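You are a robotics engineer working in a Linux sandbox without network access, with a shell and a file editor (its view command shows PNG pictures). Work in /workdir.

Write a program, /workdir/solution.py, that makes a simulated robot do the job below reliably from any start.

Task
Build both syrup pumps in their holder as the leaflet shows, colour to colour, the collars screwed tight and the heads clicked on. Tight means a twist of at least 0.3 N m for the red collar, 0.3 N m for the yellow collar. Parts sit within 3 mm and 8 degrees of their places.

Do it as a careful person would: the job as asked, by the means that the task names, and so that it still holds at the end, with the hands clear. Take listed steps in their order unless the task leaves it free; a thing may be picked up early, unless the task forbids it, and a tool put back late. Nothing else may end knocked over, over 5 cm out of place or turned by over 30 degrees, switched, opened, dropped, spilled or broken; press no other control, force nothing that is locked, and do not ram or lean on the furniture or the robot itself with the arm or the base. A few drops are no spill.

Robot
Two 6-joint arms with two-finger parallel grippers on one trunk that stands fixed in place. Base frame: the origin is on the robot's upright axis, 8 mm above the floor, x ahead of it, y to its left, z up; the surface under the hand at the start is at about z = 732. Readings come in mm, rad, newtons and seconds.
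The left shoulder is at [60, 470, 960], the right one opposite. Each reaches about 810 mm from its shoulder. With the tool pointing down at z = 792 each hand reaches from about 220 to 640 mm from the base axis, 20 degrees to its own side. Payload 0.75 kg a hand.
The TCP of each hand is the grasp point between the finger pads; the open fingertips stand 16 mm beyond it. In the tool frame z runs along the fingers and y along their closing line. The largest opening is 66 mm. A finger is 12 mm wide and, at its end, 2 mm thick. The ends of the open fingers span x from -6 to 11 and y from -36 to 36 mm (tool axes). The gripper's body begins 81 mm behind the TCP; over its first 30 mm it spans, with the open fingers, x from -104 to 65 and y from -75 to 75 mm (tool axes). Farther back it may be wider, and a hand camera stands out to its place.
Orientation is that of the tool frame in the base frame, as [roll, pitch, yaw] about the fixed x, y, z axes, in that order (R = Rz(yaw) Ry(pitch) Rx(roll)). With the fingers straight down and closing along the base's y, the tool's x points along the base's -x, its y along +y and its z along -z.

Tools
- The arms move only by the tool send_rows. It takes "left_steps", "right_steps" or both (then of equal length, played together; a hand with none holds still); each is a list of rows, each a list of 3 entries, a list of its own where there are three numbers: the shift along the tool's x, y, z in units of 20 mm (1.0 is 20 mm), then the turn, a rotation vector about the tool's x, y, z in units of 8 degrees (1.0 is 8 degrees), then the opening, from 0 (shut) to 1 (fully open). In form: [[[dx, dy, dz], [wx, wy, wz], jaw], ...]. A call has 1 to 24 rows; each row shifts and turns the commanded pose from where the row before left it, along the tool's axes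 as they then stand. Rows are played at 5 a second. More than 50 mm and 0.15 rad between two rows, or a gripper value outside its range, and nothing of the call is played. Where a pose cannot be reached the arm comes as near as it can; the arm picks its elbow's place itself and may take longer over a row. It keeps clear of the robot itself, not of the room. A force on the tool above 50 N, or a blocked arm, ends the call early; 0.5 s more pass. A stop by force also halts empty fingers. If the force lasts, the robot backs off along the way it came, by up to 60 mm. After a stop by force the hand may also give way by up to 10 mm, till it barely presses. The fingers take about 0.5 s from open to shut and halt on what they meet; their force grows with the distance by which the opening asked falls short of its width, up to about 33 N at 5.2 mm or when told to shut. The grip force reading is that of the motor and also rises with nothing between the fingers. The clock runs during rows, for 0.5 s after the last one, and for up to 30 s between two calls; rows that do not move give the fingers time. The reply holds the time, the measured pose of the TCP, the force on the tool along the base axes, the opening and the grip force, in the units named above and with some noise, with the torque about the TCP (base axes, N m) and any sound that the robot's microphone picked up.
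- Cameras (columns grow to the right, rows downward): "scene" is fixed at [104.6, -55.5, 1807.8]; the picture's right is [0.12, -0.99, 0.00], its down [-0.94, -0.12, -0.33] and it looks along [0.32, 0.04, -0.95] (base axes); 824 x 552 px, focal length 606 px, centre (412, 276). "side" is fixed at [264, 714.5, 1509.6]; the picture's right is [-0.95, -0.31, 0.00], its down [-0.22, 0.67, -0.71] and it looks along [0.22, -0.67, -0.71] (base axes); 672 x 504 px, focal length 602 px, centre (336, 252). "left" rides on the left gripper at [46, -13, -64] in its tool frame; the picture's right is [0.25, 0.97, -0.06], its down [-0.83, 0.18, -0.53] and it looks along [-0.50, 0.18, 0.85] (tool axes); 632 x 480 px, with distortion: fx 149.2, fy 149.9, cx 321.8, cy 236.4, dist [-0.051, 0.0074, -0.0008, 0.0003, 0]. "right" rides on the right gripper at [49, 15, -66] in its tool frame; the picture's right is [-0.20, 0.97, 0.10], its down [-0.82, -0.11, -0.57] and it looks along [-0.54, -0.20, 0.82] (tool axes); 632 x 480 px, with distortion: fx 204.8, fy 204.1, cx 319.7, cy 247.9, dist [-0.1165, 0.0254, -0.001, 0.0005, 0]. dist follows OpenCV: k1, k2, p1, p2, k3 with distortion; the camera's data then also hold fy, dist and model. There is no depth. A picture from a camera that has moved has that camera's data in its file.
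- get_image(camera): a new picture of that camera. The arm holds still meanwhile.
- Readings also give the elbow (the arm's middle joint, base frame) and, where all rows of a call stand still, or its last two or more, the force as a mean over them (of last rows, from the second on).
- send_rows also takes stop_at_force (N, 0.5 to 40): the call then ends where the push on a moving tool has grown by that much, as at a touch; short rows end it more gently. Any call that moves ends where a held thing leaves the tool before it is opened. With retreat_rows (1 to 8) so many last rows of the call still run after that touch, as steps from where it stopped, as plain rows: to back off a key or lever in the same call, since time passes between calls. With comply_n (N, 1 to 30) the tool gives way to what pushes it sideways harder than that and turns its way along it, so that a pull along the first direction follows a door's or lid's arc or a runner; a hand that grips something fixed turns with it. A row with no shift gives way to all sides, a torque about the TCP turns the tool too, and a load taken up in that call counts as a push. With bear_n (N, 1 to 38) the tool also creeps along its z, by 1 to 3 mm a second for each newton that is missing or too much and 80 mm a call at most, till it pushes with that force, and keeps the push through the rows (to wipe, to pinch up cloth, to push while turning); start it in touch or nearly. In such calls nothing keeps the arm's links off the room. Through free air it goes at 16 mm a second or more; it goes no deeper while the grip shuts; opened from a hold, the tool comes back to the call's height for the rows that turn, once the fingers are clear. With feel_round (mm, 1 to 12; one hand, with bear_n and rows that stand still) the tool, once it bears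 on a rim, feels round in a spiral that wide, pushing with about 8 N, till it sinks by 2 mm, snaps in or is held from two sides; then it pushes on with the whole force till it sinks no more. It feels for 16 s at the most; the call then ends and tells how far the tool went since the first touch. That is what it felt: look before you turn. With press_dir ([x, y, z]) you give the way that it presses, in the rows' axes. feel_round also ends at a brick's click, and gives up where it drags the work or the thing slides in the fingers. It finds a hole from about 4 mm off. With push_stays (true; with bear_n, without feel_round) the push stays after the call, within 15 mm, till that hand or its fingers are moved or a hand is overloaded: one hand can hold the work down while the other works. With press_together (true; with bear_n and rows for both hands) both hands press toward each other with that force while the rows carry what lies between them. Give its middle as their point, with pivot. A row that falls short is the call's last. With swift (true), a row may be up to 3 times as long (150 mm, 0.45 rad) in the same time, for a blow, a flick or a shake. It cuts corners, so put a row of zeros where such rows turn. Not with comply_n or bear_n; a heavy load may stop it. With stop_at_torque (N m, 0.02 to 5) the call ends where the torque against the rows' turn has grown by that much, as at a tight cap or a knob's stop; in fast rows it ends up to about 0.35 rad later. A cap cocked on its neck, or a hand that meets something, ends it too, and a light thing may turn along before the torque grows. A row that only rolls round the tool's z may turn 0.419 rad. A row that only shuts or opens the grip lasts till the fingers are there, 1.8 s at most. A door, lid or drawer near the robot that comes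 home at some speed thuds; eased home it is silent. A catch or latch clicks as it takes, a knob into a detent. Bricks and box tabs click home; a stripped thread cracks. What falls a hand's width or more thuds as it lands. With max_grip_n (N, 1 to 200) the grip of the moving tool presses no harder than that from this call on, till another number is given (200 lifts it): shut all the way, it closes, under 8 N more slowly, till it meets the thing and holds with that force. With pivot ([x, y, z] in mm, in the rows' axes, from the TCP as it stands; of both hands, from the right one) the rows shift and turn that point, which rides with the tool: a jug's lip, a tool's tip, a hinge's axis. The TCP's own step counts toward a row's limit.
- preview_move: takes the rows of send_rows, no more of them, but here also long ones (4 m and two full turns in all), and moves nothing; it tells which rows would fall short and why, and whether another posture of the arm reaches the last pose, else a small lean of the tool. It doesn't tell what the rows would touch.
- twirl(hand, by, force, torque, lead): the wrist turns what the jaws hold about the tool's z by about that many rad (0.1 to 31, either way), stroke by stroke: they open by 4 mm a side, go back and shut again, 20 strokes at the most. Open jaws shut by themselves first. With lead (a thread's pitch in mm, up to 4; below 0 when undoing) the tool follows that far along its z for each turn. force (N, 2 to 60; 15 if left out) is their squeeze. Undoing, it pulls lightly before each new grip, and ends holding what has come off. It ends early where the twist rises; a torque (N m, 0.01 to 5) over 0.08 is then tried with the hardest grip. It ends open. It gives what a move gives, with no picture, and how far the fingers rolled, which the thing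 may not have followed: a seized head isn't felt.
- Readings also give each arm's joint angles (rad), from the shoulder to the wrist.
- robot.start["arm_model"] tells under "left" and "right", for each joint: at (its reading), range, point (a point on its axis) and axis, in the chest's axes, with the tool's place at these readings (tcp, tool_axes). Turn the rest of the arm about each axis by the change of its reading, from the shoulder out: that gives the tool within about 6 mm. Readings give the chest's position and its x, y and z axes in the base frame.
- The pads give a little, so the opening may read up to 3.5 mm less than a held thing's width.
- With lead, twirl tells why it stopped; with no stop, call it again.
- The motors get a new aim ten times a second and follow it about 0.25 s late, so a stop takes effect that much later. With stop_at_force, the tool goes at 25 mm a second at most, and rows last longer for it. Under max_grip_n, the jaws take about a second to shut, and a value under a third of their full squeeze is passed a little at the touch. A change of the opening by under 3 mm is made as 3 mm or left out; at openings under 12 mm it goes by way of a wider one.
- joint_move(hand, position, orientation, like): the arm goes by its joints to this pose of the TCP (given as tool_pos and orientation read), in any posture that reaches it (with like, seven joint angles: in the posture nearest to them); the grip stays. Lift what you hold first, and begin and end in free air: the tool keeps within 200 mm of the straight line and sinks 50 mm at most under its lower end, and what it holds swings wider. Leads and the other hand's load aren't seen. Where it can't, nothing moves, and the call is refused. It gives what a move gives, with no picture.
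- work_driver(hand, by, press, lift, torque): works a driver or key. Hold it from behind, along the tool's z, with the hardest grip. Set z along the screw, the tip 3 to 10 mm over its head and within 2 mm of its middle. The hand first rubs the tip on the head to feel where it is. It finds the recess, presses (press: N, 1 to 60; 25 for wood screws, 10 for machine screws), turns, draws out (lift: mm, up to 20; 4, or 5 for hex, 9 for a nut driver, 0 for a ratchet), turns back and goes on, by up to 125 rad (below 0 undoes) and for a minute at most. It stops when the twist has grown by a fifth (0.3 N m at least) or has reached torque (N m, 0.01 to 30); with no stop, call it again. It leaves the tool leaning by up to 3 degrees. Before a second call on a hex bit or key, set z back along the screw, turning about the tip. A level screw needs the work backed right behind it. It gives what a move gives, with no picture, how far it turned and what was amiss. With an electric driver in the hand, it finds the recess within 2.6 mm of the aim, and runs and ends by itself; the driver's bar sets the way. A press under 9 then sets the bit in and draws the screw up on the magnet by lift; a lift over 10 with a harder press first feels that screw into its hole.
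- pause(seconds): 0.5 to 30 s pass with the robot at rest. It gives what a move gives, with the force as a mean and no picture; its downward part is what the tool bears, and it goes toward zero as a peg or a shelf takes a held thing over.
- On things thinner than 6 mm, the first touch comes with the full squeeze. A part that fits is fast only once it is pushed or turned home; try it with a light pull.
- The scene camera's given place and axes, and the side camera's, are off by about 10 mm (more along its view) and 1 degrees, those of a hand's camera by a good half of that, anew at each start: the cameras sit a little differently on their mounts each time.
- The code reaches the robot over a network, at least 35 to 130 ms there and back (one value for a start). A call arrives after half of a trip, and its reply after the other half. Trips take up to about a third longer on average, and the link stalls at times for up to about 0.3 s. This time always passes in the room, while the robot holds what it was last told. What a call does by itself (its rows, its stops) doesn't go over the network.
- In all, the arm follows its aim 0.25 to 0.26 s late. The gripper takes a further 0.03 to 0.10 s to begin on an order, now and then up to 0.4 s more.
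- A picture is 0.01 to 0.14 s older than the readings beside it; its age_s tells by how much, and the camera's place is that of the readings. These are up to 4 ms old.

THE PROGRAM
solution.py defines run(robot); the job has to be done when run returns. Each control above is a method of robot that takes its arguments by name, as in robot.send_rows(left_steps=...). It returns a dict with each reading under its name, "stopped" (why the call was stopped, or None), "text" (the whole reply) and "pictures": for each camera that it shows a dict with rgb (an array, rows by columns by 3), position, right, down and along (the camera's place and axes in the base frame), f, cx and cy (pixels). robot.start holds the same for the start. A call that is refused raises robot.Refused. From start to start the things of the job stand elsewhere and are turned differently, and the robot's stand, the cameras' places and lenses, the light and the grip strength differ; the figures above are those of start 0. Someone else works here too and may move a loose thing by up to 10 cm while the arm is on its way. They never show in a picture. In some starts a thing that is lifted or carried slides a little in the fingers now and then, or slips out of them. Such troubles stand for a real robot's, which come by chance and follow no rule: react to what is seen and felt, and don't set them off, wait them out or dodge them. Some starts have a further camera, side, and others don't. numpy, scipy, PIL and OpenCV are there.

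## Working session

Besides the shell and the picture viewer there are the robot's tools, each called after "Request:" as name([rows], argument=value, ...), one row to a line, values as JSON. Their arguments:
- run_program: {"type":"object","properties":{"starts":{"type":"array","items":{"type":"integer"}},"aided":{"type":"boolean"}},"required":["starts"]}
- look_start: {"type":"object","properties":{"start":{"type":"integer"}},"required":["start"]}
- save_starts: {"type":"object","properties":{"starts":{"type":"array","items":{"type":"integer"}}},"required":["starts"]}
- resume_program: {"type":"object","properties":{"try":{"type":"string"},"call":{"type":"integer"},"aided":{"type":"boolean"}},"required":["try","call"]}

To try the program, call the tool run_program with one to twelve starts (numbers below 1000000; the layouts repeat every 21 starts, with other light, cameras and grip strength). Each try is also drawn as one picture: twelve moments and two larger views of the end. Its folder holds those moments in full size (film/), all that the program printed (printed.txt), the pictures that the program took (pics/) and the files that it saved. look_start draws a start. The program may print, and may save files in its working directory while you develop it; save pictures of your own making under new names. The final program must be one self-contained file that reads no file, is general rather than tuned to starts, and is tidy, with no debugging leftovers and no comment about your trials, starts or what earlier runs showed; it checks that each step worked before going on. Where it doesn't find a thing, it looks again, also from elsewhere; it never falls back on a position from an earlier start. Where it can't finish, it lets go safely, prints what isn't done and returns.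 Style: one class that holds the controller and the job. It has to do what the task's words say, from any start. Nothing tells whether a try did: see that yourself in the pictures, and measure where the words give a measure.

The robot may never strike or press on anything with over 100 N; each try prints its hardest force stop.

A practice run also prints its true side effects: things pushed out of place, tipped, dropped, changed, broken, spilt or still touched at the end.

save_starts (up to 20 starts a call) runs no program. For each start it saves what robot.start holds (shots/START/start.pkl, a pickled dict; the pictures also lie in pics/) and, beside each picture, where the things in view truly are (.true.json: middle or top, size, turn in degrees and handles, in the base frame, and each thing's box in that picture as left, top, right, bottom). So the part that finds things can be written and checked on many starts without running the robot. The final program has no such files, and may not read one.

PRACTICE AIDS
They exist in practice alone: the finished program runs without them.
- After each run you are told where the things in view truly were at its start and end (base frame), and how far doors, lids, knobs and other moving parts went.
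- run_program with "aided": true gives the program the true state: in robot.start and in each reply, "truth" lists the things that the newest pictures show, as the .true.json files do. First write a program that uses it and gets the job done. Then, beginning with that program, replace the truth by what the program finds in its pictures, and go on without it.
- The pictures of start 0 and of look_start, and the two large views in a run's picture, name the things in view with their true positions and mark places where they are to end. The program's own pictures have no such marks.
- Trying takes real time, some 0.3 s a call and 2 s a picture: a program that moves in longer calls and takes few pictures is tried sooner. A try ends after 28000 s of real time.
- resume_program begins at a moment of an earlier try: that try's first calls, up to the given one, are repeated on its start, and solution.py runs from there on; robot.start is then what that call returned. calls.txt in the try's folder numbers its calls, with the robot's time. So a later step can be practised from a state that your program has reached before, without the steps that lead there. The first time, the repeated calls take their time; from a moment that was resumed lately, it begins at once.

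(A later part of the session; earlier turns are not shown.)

View /workdir/tmp/leaf0.png

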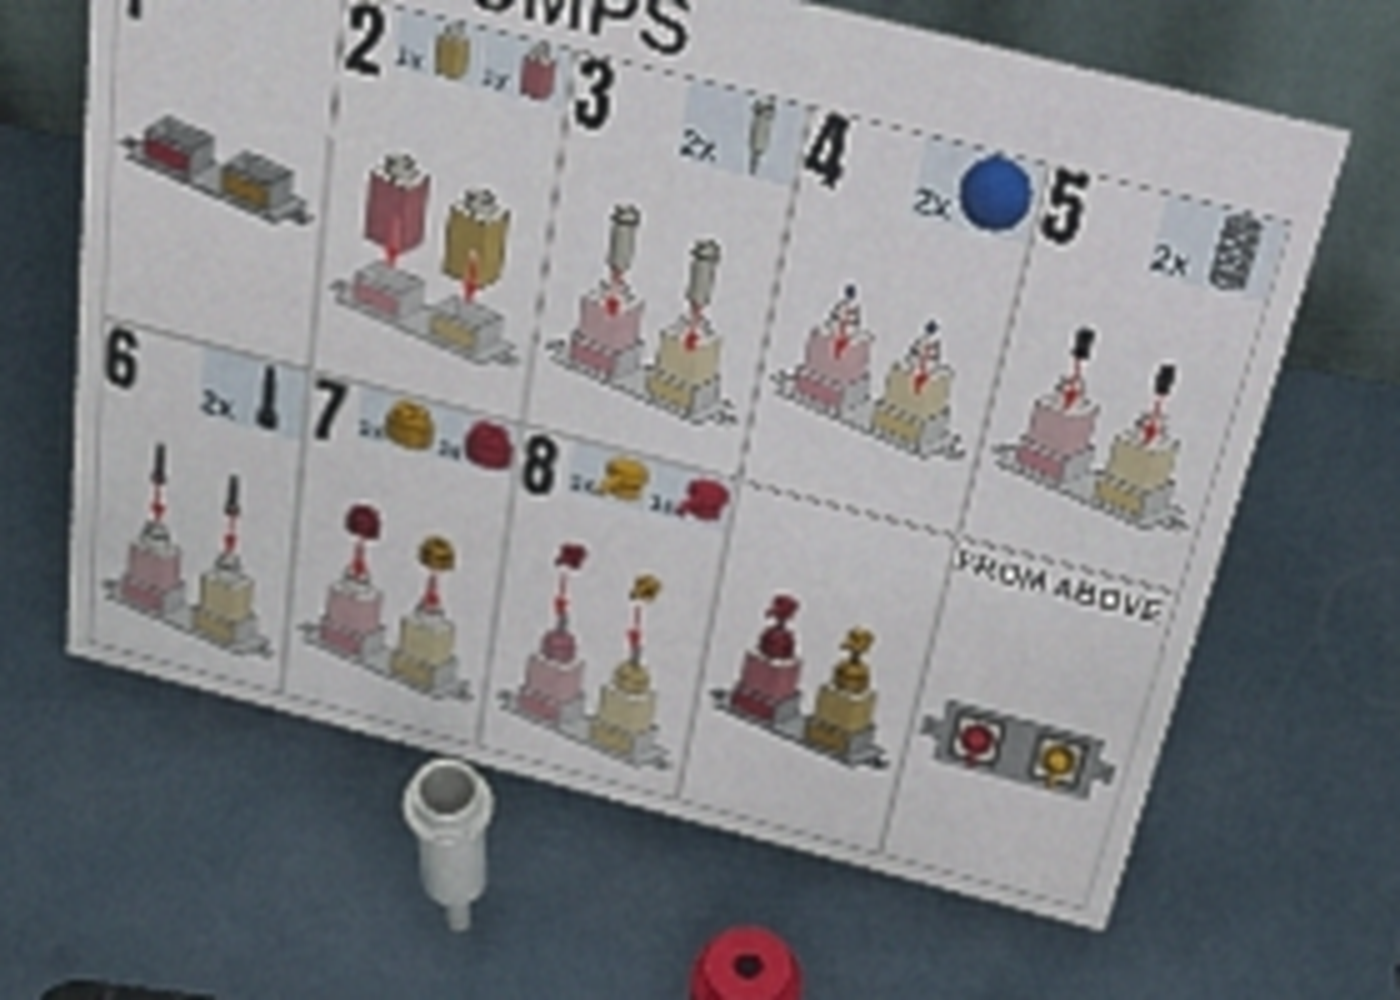

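View /workdir/tmp/sc0.png

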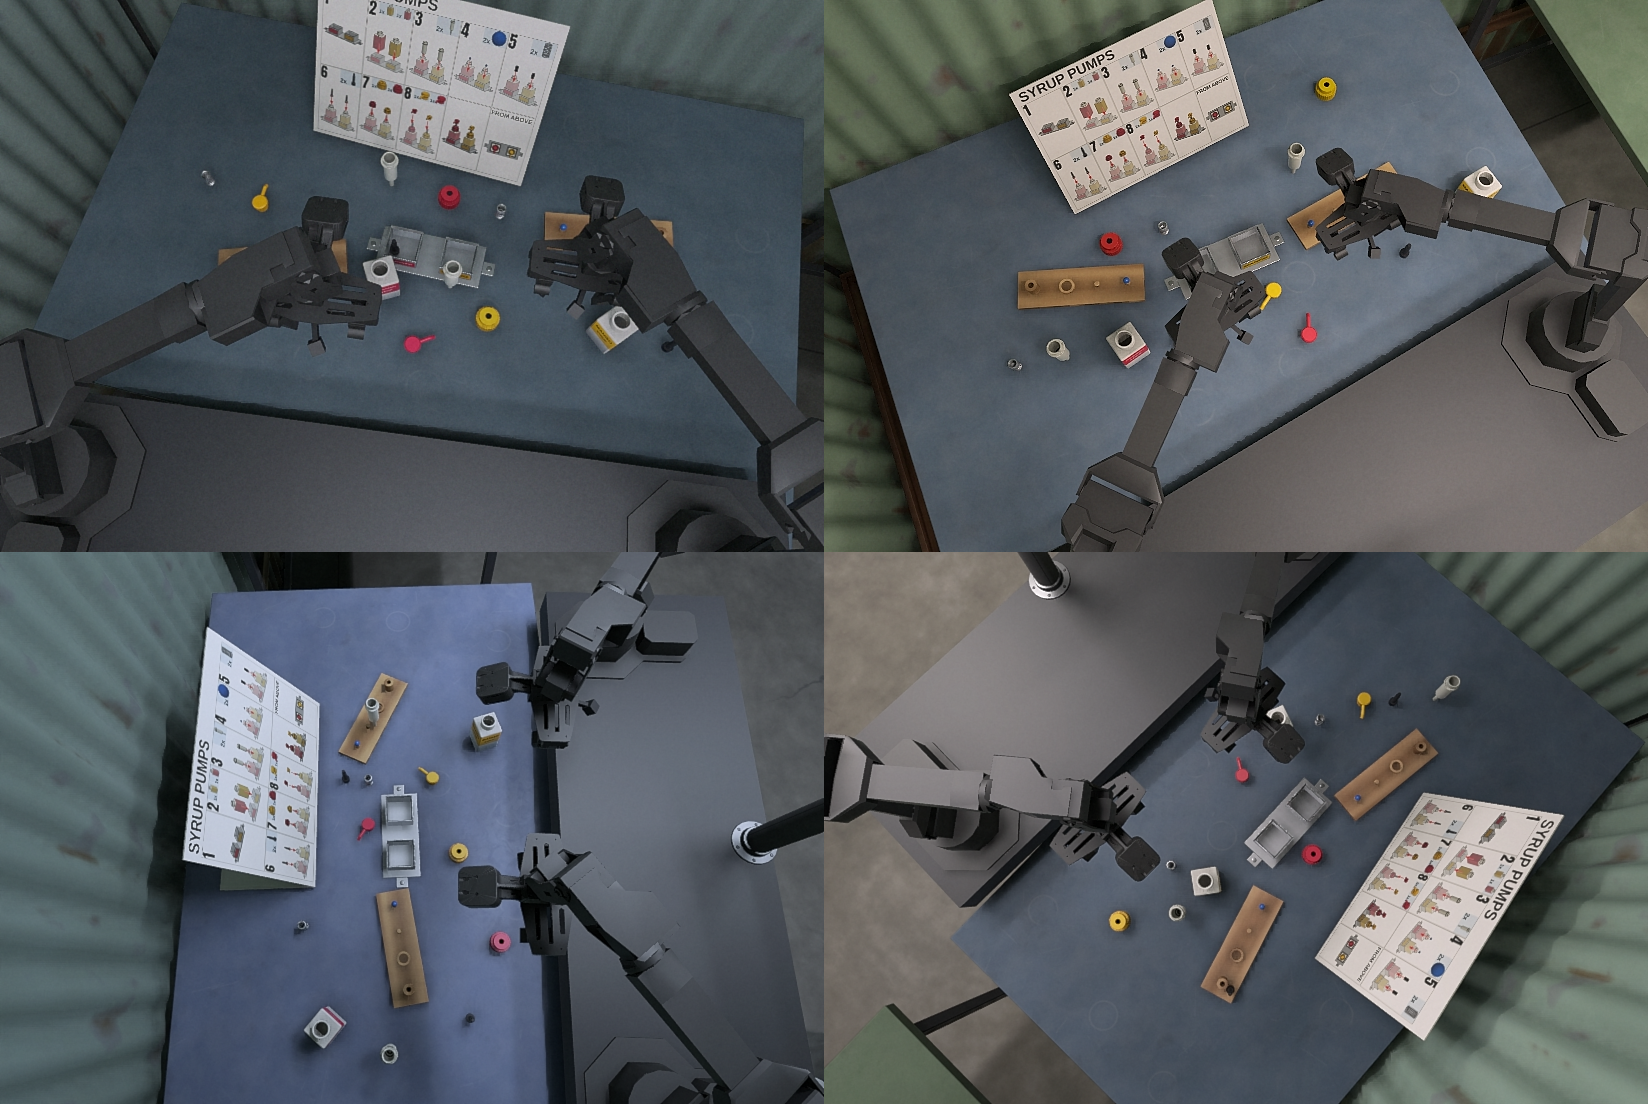

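View /workdir/tmp/sc4.png

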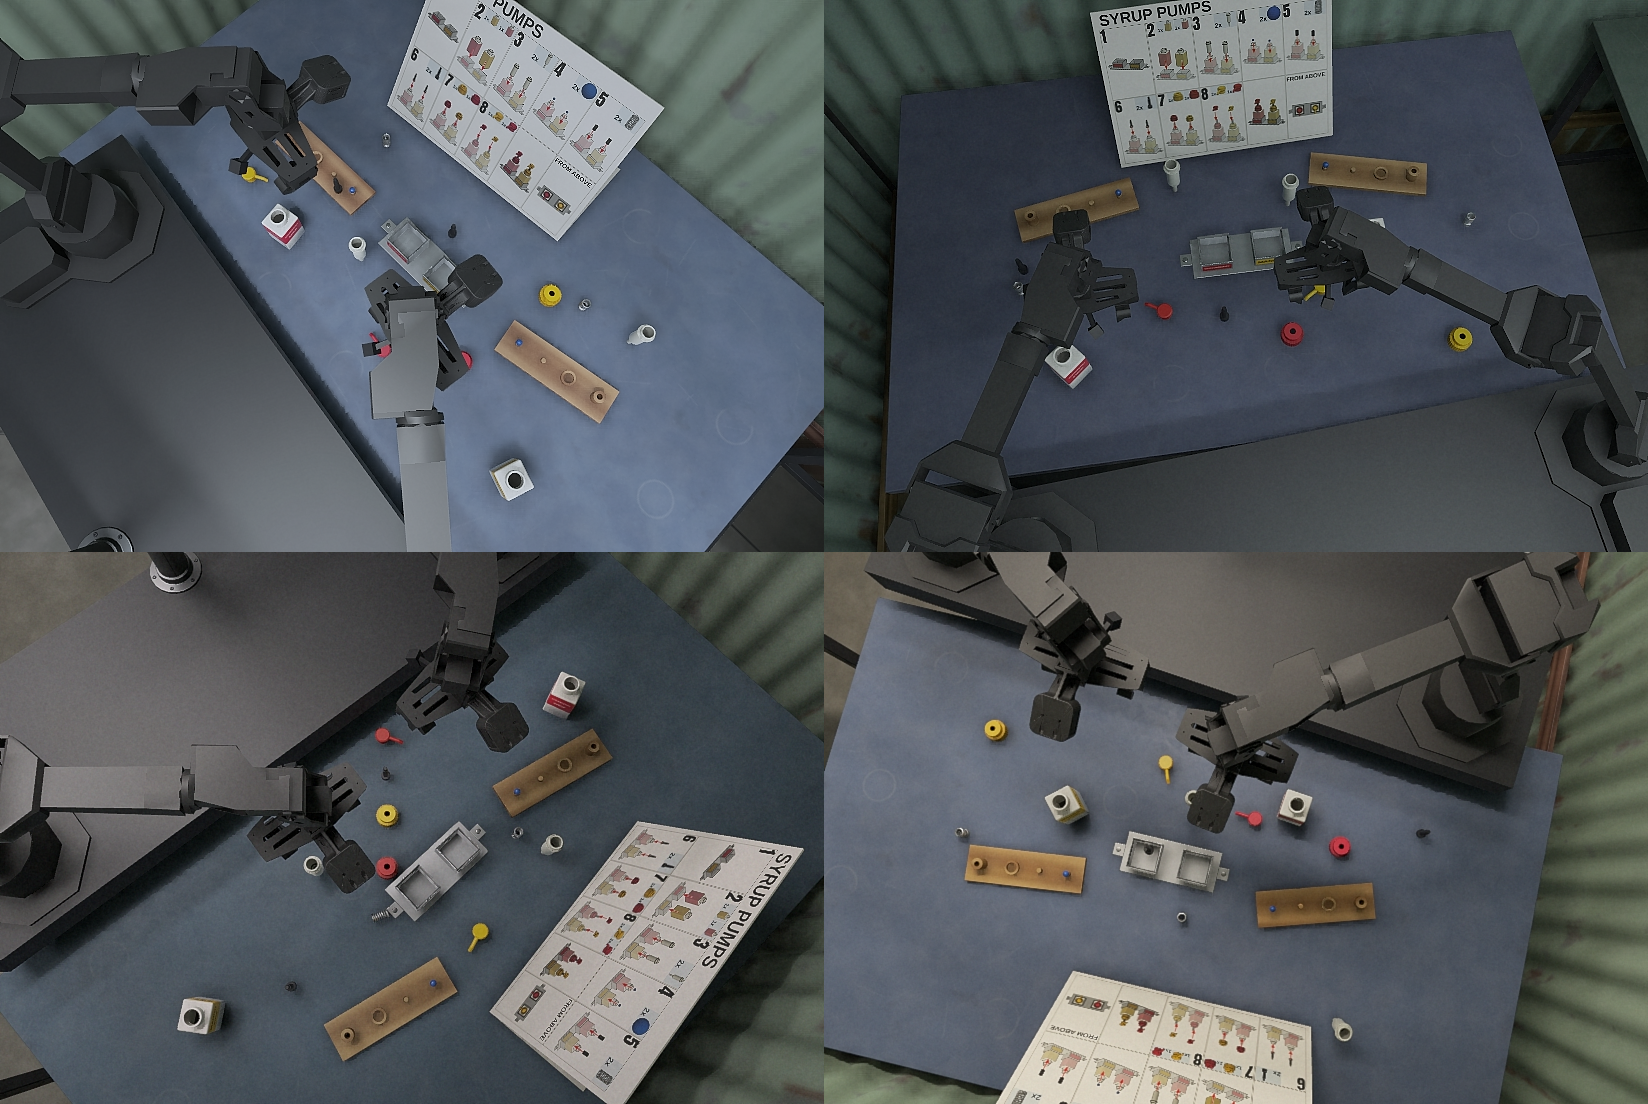

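View /workdir/tmp/sc8.png

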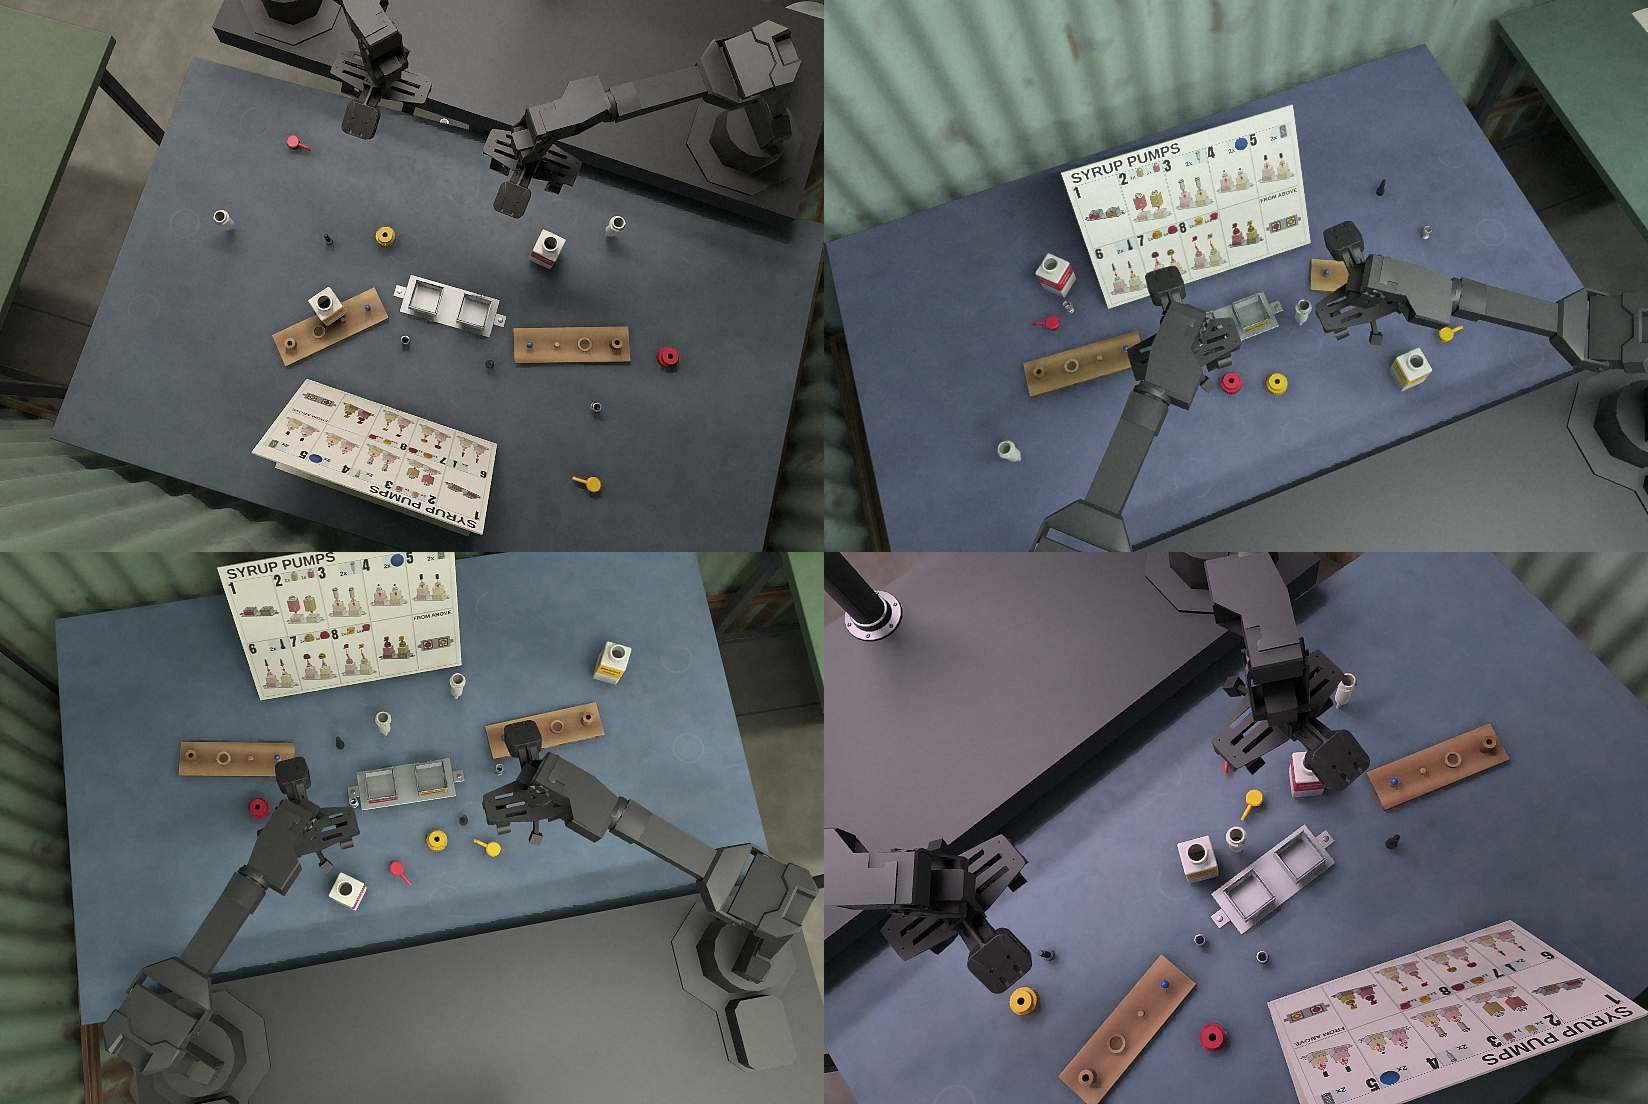

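View /workdir/tmp/sc12.png

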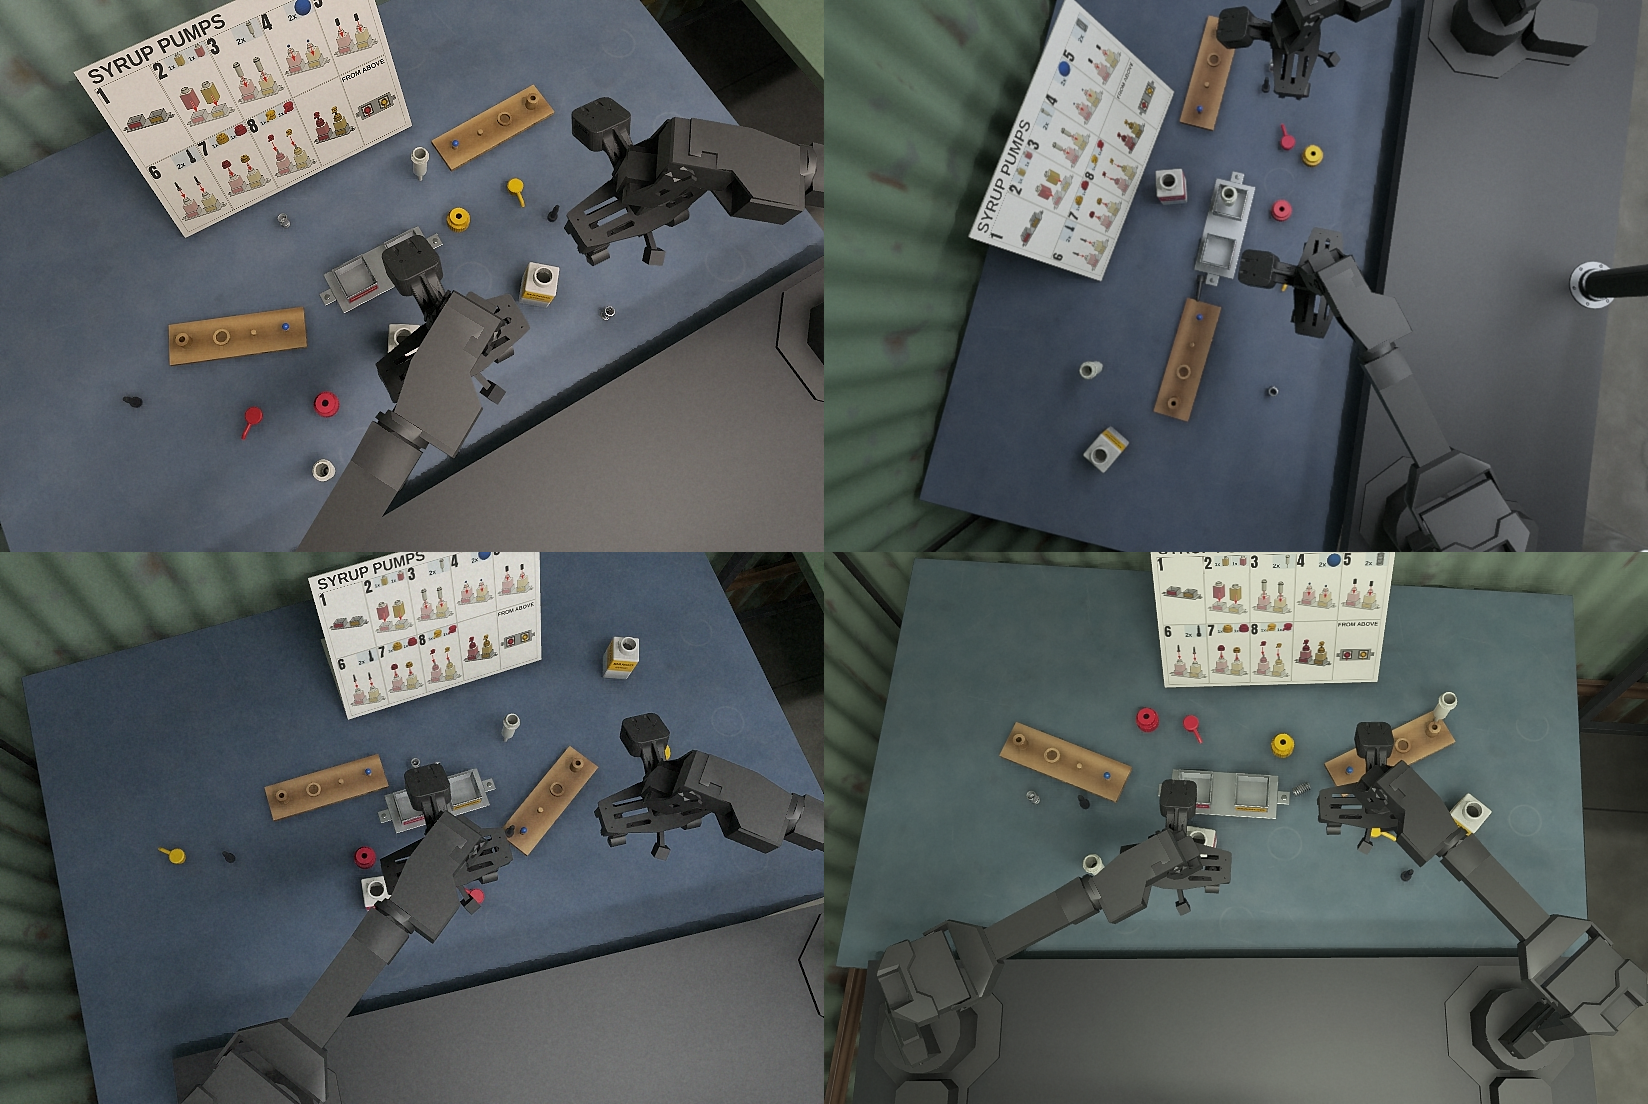

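View /workdir/tmp/sc16.png

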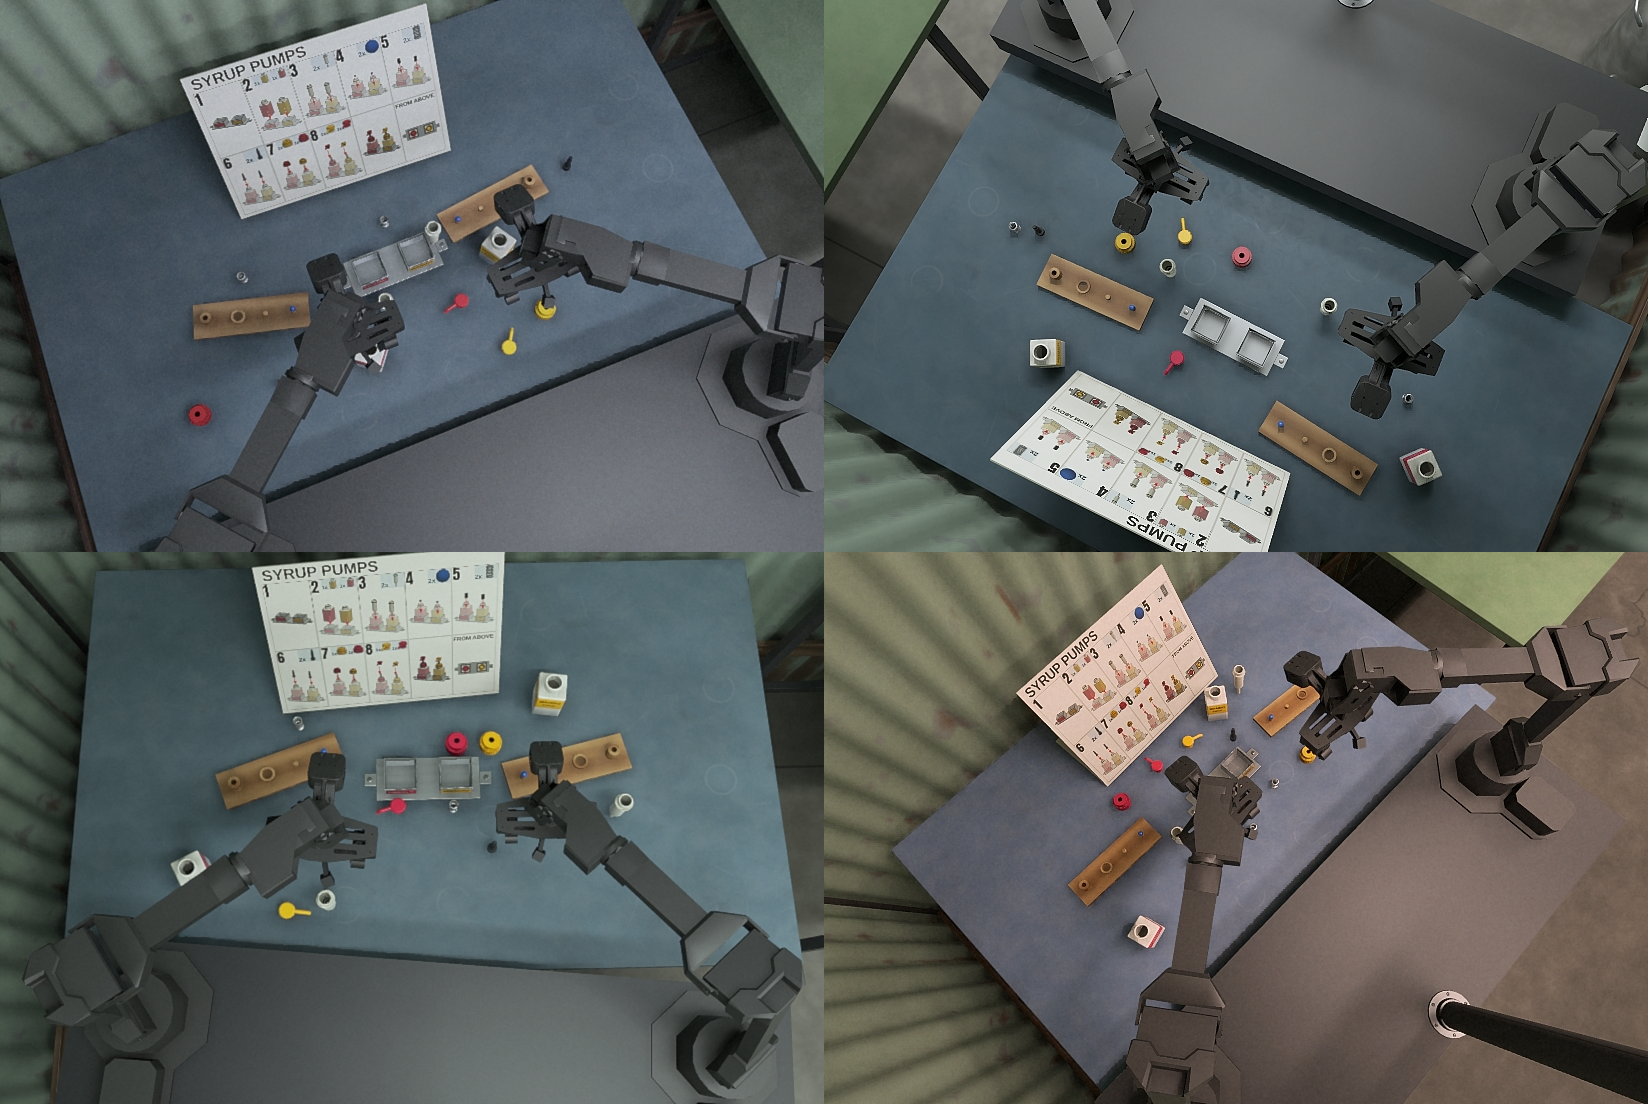

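Request:
save_starts(starts=[20,21,22,23,24,25,26,27,28,29,30,31,32,33,34,35,36,37,38,39])

```text
shots/20: start.pkl, pics/000_scene.true.json, pics/000_right.true.json, pics/000_left.true.json, pics/000_side.true.json
shots/21: start.pkl, pics/000_scene.true.json, pics/000_right.true.json, pics/000_left.true.json, pics/000_side.true.json
shots/22: start.pkl, pics/000_scene.true.json, pics/000_right.true.json, pics/000_left.true.json, pics/000_side.true.json
shots/23: start.pkl, pics/000_scene.true.json, pics/000_right.true.json, pics/000_left.true.json, pics/000_side.true.json
shots/24: start.pkl, pics/000_scene.true.json, pics/000_right.true.json, pics/000_left.true.json, pics/000_side.true.json
shots/25: start.pkl, pics/000_scene.true.json, pics/000_right.true.json, pics/000_left.true.json, pics/000_side.true.json
shots/26: start.pkl, pics/000_scene.true.json, pics/000_right.true.json, pics/000_left.true.json, pics/000_side.true.json
shots/27: start.pkl, pics/000_scene.true.json, pics/000_right.true.json, pics/000_left.true.json, pics/000_side.true.json
shots/28: start.pkl, pics/000_scene.true.json, pics/000_right.true.json, pics/000_left.true.json, pics/000_side.true.json
shots/29: start.pkl, pics/000_scene.true.json, pics/000_right.true.json, pics/000_left.true.json, pics/000_side.true.json
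shots/30: start.pkl, pics/000_scene.true.json, pics/000_right.true.json, pics/000_left.true.json, pics/000_side.true.json
shots/31: start.pkl, pics/000_scene.true.json, pics/000_right.true.json, pics/000_left.true.json, pics/000_side.true.json
shots/32: start.pkl, pics/000_scene.true.json, pics/000_right.true.json, pics/000_left.true.json, pics/000_side.true.json
shots/33: start.pkl, pics/000_scene.true.json, pics/000_right.true.json, pics/000_left.true.json, pics/000_side.true.json
shots/34: start.pkl, pics/000_scene.true.json, pics/000_right.true.json, pics/000_left.true.json, pics/000_side.true.json
shots/35: start.pkl, pics/000_scene.true.json, pics/000_right.true.json, pics/000_left.true.json, pics/000_side.true.json
shots/36: start.pkl, pics/000_scene.true.json, pics/000_right.true.json, pics/000_left.true.json, pics/000_side.true.json
shots/37: start.pkl, pics/000_scene.true.json, pics/000_right.true.json, pics/000_left.true.json, pics/000_side.true.json
shots/38: start.pkl, pics/000_scene.true.json, pics/000_right.true.json, pics/000_left.true.json, pics/000_side.true.json
shots/39: start.pkl, pics/000_scene.true.json, pics/000_right.true.json, pics/000_left.true.json, pics/000_side.true.json
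```

```bash
cd /workdir && cat > tmp/common.py <<'E'
import json,pickle,numpy as np,glob
def things(s):
    th={}
    for f in glob.glob(f'/workdir/shots/{s}/pics/000_*.true.json'):
        for t in json.load(open(f))['things']:
            th[(t['name'],tuple(t.get('centre',t.get('top',[0]))))]=t
    return [th[k] for k in sorted(th)]
def start(s): return pickle.load(open(f'/workdir/shots/{s}/start.pkl','rb'))
E
python3 -c "
import sys; sys.path.insert(0,'tmp')
from common import *
for s in range(40):
    T=things(s); z=min(t['foot_top_z'][0] for t in T)
    st=start(s)
    b=[t for t in T if 'barrel' in t['name']]
    odd=[(t['name'],t['centre'],t['tilt'],t['foot_top_z'][0]-z) for t in T if t['tilt']>0 or (t['foot_top_z'][0]-z>1.5 and 'ball' not in t['name'])]
    print(s,z,len(T),len(st['pictures']),b[0]['size'][2] if b else None,odd)
for s in (0,21):
  for t in things(s): print(s,t['name'],t['centre'],t['size'],t['yaw'])
print(set(t['name'] for s in range(40) for t in things(s)))
"

```

```text
0 732.0 16 4 103.0 [('pump plunger', [516.0, 41.0, 764.0], 0, 4.0)]
1 745.0 16 4 105.0 []
2 731.0 14 4 99.0 [('pump barrel', [572.0, -288.0, 791.0], 0, 10.0)]
3 749.0 15 4 103.0 [('pump plunger', [682.0, -344.0, 787.0], 0, 11.0)]
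4 734.0 16 4 94.0 [('pump plunger', [438.0, 307.0, 769.0], 0, 10.0)]
5 733.0 14 4 102.0 []
6 734.0 16 4 91.0 [('pump spring', [472.0, -89.0, 742.0], 90, 0.0)]
7 740.0 16 4 92.0 [('pump plunger', [482.0, 32.0, 768.0], 0, 4.0)]
8 745.0 15 4 95.0 [('mango bottle', [630.0, -176.0, 801.0], 0, 10.0)]
9 742.0 16 4 93.0 [('pump plunger', [512.0, 121.0, 771.0], 0, 4.0)]
10 739.0 15 4 98.0 []
11 736.0 16 4 96.0 []
12 732.0 14 4 92.0 []
13 735.0 16 4 102.0 [('drying rack', [528.0, 265.0, 755.0], 0, 2.0), ('drying rack', [579.0, -335.0, 755.0], 0, 2.0), ('mango bottle', [652.0, 457.0, 786.0], 0, 2.0), ('pump barrel', [495.0, -64.0, 792.0], 0, 6.0), ('pump barrel', [702.0, 307.0, 788.0], 0, 2.0), ('pump plunger', [459.0, -320.0, 764.0], 0, 2.0), ('pump plunger', [528.0, 119.0, 749.0], 84, 0.0), ('pump spring', [348.0, 299.0, 753.0], 0, 2.0), ('pump spring', [451.0, -366.0, 753.0], 0, 2.0), ('red collar', [387.0, -66.0, 752.0], 0, 2.0), ('red pump head', [402.0, -221.0, 749.0], 0, 2.0), ('strawberry bottle', [613.0, -72.0, 786.0], 0, 2.0), ('yellow collar', [341.0, -189.0, 752.0], 0, 2.0), ('yellow pump head', [351.0, 70.0, 749.0], 0, 2.0)]
14 733.0 16 4 92.0 [('drying rack', [465.0, -87.0, 752.0], 0, 3.0), ('drying rack', [579.0, 299.0, 752.0], 0, 3.0), ('mango bottle', [693.0, -286.0, 780.0], 0, 3.0), ('pump barrel', [361.0, 182.0, 782.0], 0, 3.0), ('pump barrel', [597.0, -42.0, 782.0], 0, 3.0), ('pump plunger', [420.0, 0.0, 770.0], 0, 12.0), ('pump plunger', [488.0, 489.0, 760.0], 0, 3.0), ('pump spring', [564.0, 94.0, 744.0], 90, 0.0), ('pump spring', [582.0, 133.0, 750.0], 0, 3.0), ('red collar', [435.0, 258.0, 749.0], 0, 3.0), ('red pump head', [332.0, 95.0, 746.0], 0, 3.0), ('strawberry bottle', [362.0, 250.0, 780.0], 0, 3.0), ('yellow collar', [505.0, -308.0, 749.0], 0, 3.0),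 ('yellow pump head', [517.0, 588.0, 746.0], 0, 3.0)]
15 743.0 15 4 105.0 [('drying rack', [572.0, -318.0, 764.0], 0, 3.0), ('mango bottle', [432.0, -441.0, 797.0], 0, 3.0), ('pump barrel', [341.0, 228.0, 799.0], 0, 3.0), ('pump barrel', [636.0, -408.0, 809.0], 0, 14.0), ('pump plunger', [331.0, -335.0, 774.0], 0, 3.0), ('pump plunger', [474.0, 264.0, 774.0], 0, 3.0), ('pump spring', [484.0, 361.0, 762.0], 0, 3.0), ('pump spring', [499.0, -146.0, 755.0], 90, 0.0), ('red collar', [641.0, 149.0, 761.0], 0, 3.0), ('red pump head', [618.0, 58.0, 758.0], 0, 3.0), ('strawberry bottle', [381.0, 45.0, 797.0], 0, 3.0), ('yellow collar', [587.0, -112.0, 761.0], 0, 3.0), ('yellow pump head', [412.0, -292.0, 758.0], 0, 3.0)]
16 732.0 16 4 94.0 [('pump barrel', [529.0, -51.0, 782.0], 0, 4.0)]
17 731.0 16 4 95.0 []
18 736.0 16 4 103.0 []
19 741.0 16 4 100.0 []
20 736.0 15 4 106.0 []
21 732.0 16 4 103.0 [('pump plunger', [516.0, 41.0, 764.0], 0, 4.0)]
22 745.0 16 4 105.0 []
23 731.0 15 4 99.0 [('pump barrel', [572.0, -288.0, 791.0], 0, 10.0)]
24 749.0 16 4 103.0 [('pump plunger', [682.0, -344.0, 787.0], 0, 11.0)]
25 734.0 16 4 94.0 [('pump plunger', [438.0, 307.0, 769.0], 0, 10.0)]
26 733.0 13 4 102.0 []
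27 731.0 16 4 91.0 [('drying rack', [465.0, 308.0, 750.0], 0, 3.0), ('drying rack', [601.0, -168.0, 750.0], 0, 3.0), ('mango bottle', [421.0, -404.0, 778.0], 0, 3.0), ('pump barrel', [348.0, -125.0, 780.0], 0, 3.0), ('pump barrel', [563.0, 201.0, 780.0], 0, 3.0), ('pump plunger', [285.0, 71.0, 758.0], 0, 3.0), ('pump plunger', [472.0, -274.0, 758.0], 0, 3.0), ('pump spring', [481.0, -91.0, 742.0], 90, 0.0), ('pump spring', [510.0, 184.0, 748.0], 0, 3.0), ('red collar', [416.0, -30.0, 747.0], 0, 3.0), ('red pump head', [236.0, 118.0, 744.0], 0, 3.0), ('strawberry bottle', [374.0, 405.0, 778.0], 0, 3.0), ('yellow collar', [344.0, 27.0, 747.0], 0, 3.0), ('yellow pump head', [602.0, 13.0, 744.0], 0, 3.0)]
28 740.0 15 4 92.0 [('pump plunger', [482.0, 32.0, 768.0], 0, 4.0)]
29 745.0 15 4 95.0 [('mango bottle', [630.0, -176.0, 801.0], 0, 10.0)]
30 742.0 16 4 93.0 [('pump plunger', [512.0, 121.0, 771.0], 0, 4.0)]
31 739.0 14 4 98.0 []
32 736.0 15 4 96.0 []
33 732.0 15 4 92.0 []
34 735.0 16 4 102.0 [('drying rack', [528.0, 265.0, 755.0], 0, 2.0), ('drying rack', [579.0, -335.0, 755.0], 0, 2.0), ('mango bottle', [652.0, 457.0, 786.0], 0, 2.0), ('pump barrel', [495.0, -64.0, 792.0], 0, 6.0), ('pump barrel', [702.0, 307.0, 788.0], 0, 2.0), ('pump plunger', [459.0, -320.0, 764.0], 0, 2.0), ('pump plunger', [528.0, 119.0, 749.0], 84, 0.0), ('pump spring', [348.0, 299.0, 753.0], 0, 2.0), ('pump spring', [451.0, -366.0, 753.0], 0, 2.0), ('red collar', [387.0, -66.0, 752.0], 0, 2.0), ('red pump head', [402.0, -221.0, 749.0], 0, 2.0), ('strawberry bottle', [613.0, -72.0, 786.0], 0, 2.0), ('yellow collar', [341.0, -189.0, 752.0], 0, 2.0), ('yellow pump head', [351.0, 70.0, 749.0], 0, 2.0)]
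35 733.0 15 4 92.0 [('drying rack', [465.0, -87.0, 752.0], 0, 3.0), ('drying rack', [579.0, 299.0, 752.0], 0, 3.0), ('mango bottle', [693.0, -286.0, 780.0], 0, 3.0), ('pump barrel', [361.0, 182.0, 782.0], 0, 3.0), ('pump barrel', [597.0, -42.0, 782.0], 0, 3.0), ('pump plunger', [420.0, 1.0, 770.0], 0, 12.0), ('pump plunger', [488.0, 490.0, 760.0], 0, 3.0), ('pump spring', [571.0, 94.0, 744.0], 90, 0.0), ('pump spring', [582.0, 133.0, 750.0], 0, 3.0), ('red collar', [435.0, 258.0, 749.0], 0, 3.0), ('red pump head', [332.0, 95.0, 746.0], 0, 3.0), ('strawberry bottle', [362.0, 250.0, 780.0], 0, 3.0), ('yellow collar', [505.0, -308.0, 749.0], 0, 3.0), ('yellow pump head', [517.0, 588.0, 746.0], 0, 3.0)]
36 743.0 16 4 105.0 [('drying rack', [558.0, 305.0, 764.0], 0, 3.0), ('drying rack', [572.0, -318.0, 764.0], 0, 3.0), ('mango bottle', [432.0, -441.0, 797.0], 0, 3.0), ('pump barrel', [341.0, 228.0, 799.0], 0, 3.0), ('pump barrel', [636.0, -408.0, 809.0], 0, 14.0), ('pump plunger', [331.0, -335.0, 774.0], 0, 3.0), ('pump plunger', [474.0, 264.0, 774.0], 0, 3.0), ('pump spring', [484.0, 361.0, 762.0], 0, 3.0), ('pump spring', [502.0, -141.0, 755.0], 90, 0.0), ('red collar', [641.0, 149.0, 761.0], 0, 3.0), ('red pump head', [618.0, 58.0, 758.0], 0, 3.0), ('strawberry bottle', [381.0, 45.0, 797.0], 0, 3.0), ('yellow collar', [587.0, -112.0, 761.0], 0, 3.0), ('yellow pump head', [412.0, -292.0, 758.0], 0, 3.0)]
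37 732.0 16 4 94.0 [('pump barrel', [529.0, -51.0, 782.0], 0, 4.0)]
38 731.0 16 4 95.0 []
39 736.0 16 4 103.0 []
0 drying rack [467.0, 247.0, 750.0] [241.0, 73.0, 36.0] -78.0
0 drying rack [600.0, -357.0, 750.0] [241.0, 73.0, 36.0] -88.0
0 mango bottle [405.0, -358.0, 782.0] [52.0, 52.0, 99.0] -138.0
0 pump barrel [462.0, -70.0, 784.0] [33.0, 31.0, 103.0] -32.0
0 pump barrel [659.0, 68.0, 784.0] [33.0, 31.0, 103.0] 47.0
0 pump plunger [395.0, -467.0, 760.0] [18.0, 18.0, 55.0] 13.0
0 pump plunger [516.0, 41.0, 764.0] [18.0, 18.0, 55.0] 22.0
0 pump spring [619.0, -149.0, 748.0] [18.0, 17.0, 31.0] 10.0
0 pump spring [620.0, 426.0, 748.0] [18.0, 17.0, 31.0] 113.0
0 red collar [639.0, -48.0, 747.0] [43.0, 43.0, 29.0] -132.0
0 red pump head [347.0, -28.0, 744.0] [29.0, 58.0, 23.0] 29.0
0 strawberry bottle [446.0, 54.0, 782.0] [52.0, 52.0, 99.0] 113.0
0 valve ball [486.0, 160.0, 759.0] [13.0, 13.0, 13.0] -78.0
0 valve ball [596.0, -268.0, 759.0] [13.0, 13.0, 13.0] -88.0
0 yellow collar [405.0, -144.0, 747.0] [43.0, 43.0, 29.0] -14.0
0 yellow pump head [594.0, 312.0, 744.0] [29.0, 58.0, 23.0] 87.0
21 drying rack [467.0, 247.0, 750.0] [241.0, 73.0, 36.0] -78.0
21 drying rack [600.0, -357.0, 750.0] [241.0, 73.0, 36.0] -88.0
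21 mango bottle [405.0, -358.0, 782.0] [52.0, 52.0, 99.0] -138.0
21 pump barrel [462.0, -70.0, 784.0] [33.0, 31.0, 103.0] -32.0
21 pump barrel [659.0, 68.0, 784.0] [33.0, 31.0, 103.0] 47.0
21 pump plunger [395.0, -467.0, 760.0] [18.0, 18.0, 55.0] 13.0
21 pump plunger [516.0, 41.0, 764.0] [18.0, 18.0, 55.0] 22.0
21 pump spring [619.0, -150.0, 748.0] [18.0, 17.0, 31.0] 10.0
21 pump spring [620.0, 426.0, 748.0] [18.0, 17.0, 31.0] 113.0
21 red collar [639.0, -48.0, 747.0] [43.0, 43.0, 29.0] -132.0
21 red pump head [347.0, -28.0, 744.0] [29.0, 58.0, 23.0] 29.0
21 strawberry bottle [446.0, 54.0, 782.0] [52.0, 52.0, 99.0] 113.0
21 valve ball [486.0, 160.0, 759.0] [13.0, 13.0, 13.0] -78.0
21 valve ball [596.0, -268.0, 759.0] [13.0, 13.0, 13.0] -88.0
21 yellow collar [405.0, -144.0, 747.0] [43.0, 43.0, 29.0] -14.0
21 yellow pump head [594.0, 312.0, 744.0] [29.0, 58.0, 23.0] 87.0
{'yellow pump head', 'red pump head', 'red collar', 'pump barrel', 'strawberry bottle', 'yellow collar', 'drying rack', 'valve ball', 'mango bottle', 'pump plunger', 'pump spring'}
```

```bash
cd /workdir && cat > solution.py <<'E'
import numpy as np, pickle, time, os, sys
from scipy.spatial.transform import Rotation as Rot
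def run(robot):
    print(os.getcwd(), os.cpu_count(), os.path.exists('/workdir/tmp/common.py'))
    def show(tag,r,h='right'):
        print(tag, r['time_s'], r[h+'_tool_pos'], r[h+'_orientation'], r[h+'_contact_force'], r[h+'_grip_width'], r[h+'_grasp_force'], r['stopped'], list(r['pictures']), round(time.time()%1000,1))
    show('start',robot.start)
    Z=[0,0,0]
    r=robot.send_rows(right_steps=[[Z,Z,1]]); show('zero',r); print(r['text']); print([k for k in r])
    for i in range(3):
        r=robot.send_rows(right_steps=[[Z,Z,1]]); show('zero',r)
    r=robot.send_rows(right_steps=[[[0,-2,0],Z,1]]*4); show('y-160',r)
    for i in range(2):
        r=robot.send_rows(right_steps=[[Z,Z,1]]); show('zero',r)
    for i in range(8):
        r=robot.send_rows(right_steps=[[[0,0.05,0],Z,1]]); show('y+1',r)
    for i in range(8):
        r=robot.send_rows(right_steps=[[[0,0,0.05],Z,1]]); show('z+1',r)
    for i in range(8):
        r=robot.send_rows(right_steps=[[[0,0,-0.05],Z,1]]); show('z-1',r)
    for i in range(8):
        r=robot.send_rows(right_steps=[[[-0.05,0,0],Z,1]]); show('x-1',r)
    for j in (0.75,0.5,0.25,0,1):
        r=robot.send_rows(right_steps=[[Z,Z,j]],left_steps=[[Z,Z,j]]); show('jaw',r)
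        g=robot.get_image(camera='right'); robot.get_image(camera='left')
    print(g['text'],[k for k in g])
    r=robot.preview_move(right_steps=[[[-15,15,0],Z,1]]); print(r)
    r=robot.joint_move(hand='right',position=[280,-520,1050],orientation=[np.pi,0,np.pi]); show('jm',r); print(r['text'])
    r=robot.joint_move(hand='left',position=[280,520,1050],orientation=[np.pi,0,np.pi]); show('jm',r,'left')
    for i in range(2):
        r=robot.send_rows(right_steps=[[Z,Z,1]]); show('zero',r)
    r=robot.pause(seconds=1); show('pause',r); print(r['text'])
    robot.get_image(camera='scene'); robot.get_image(camera='side')
E
```

```text
(no output)
```

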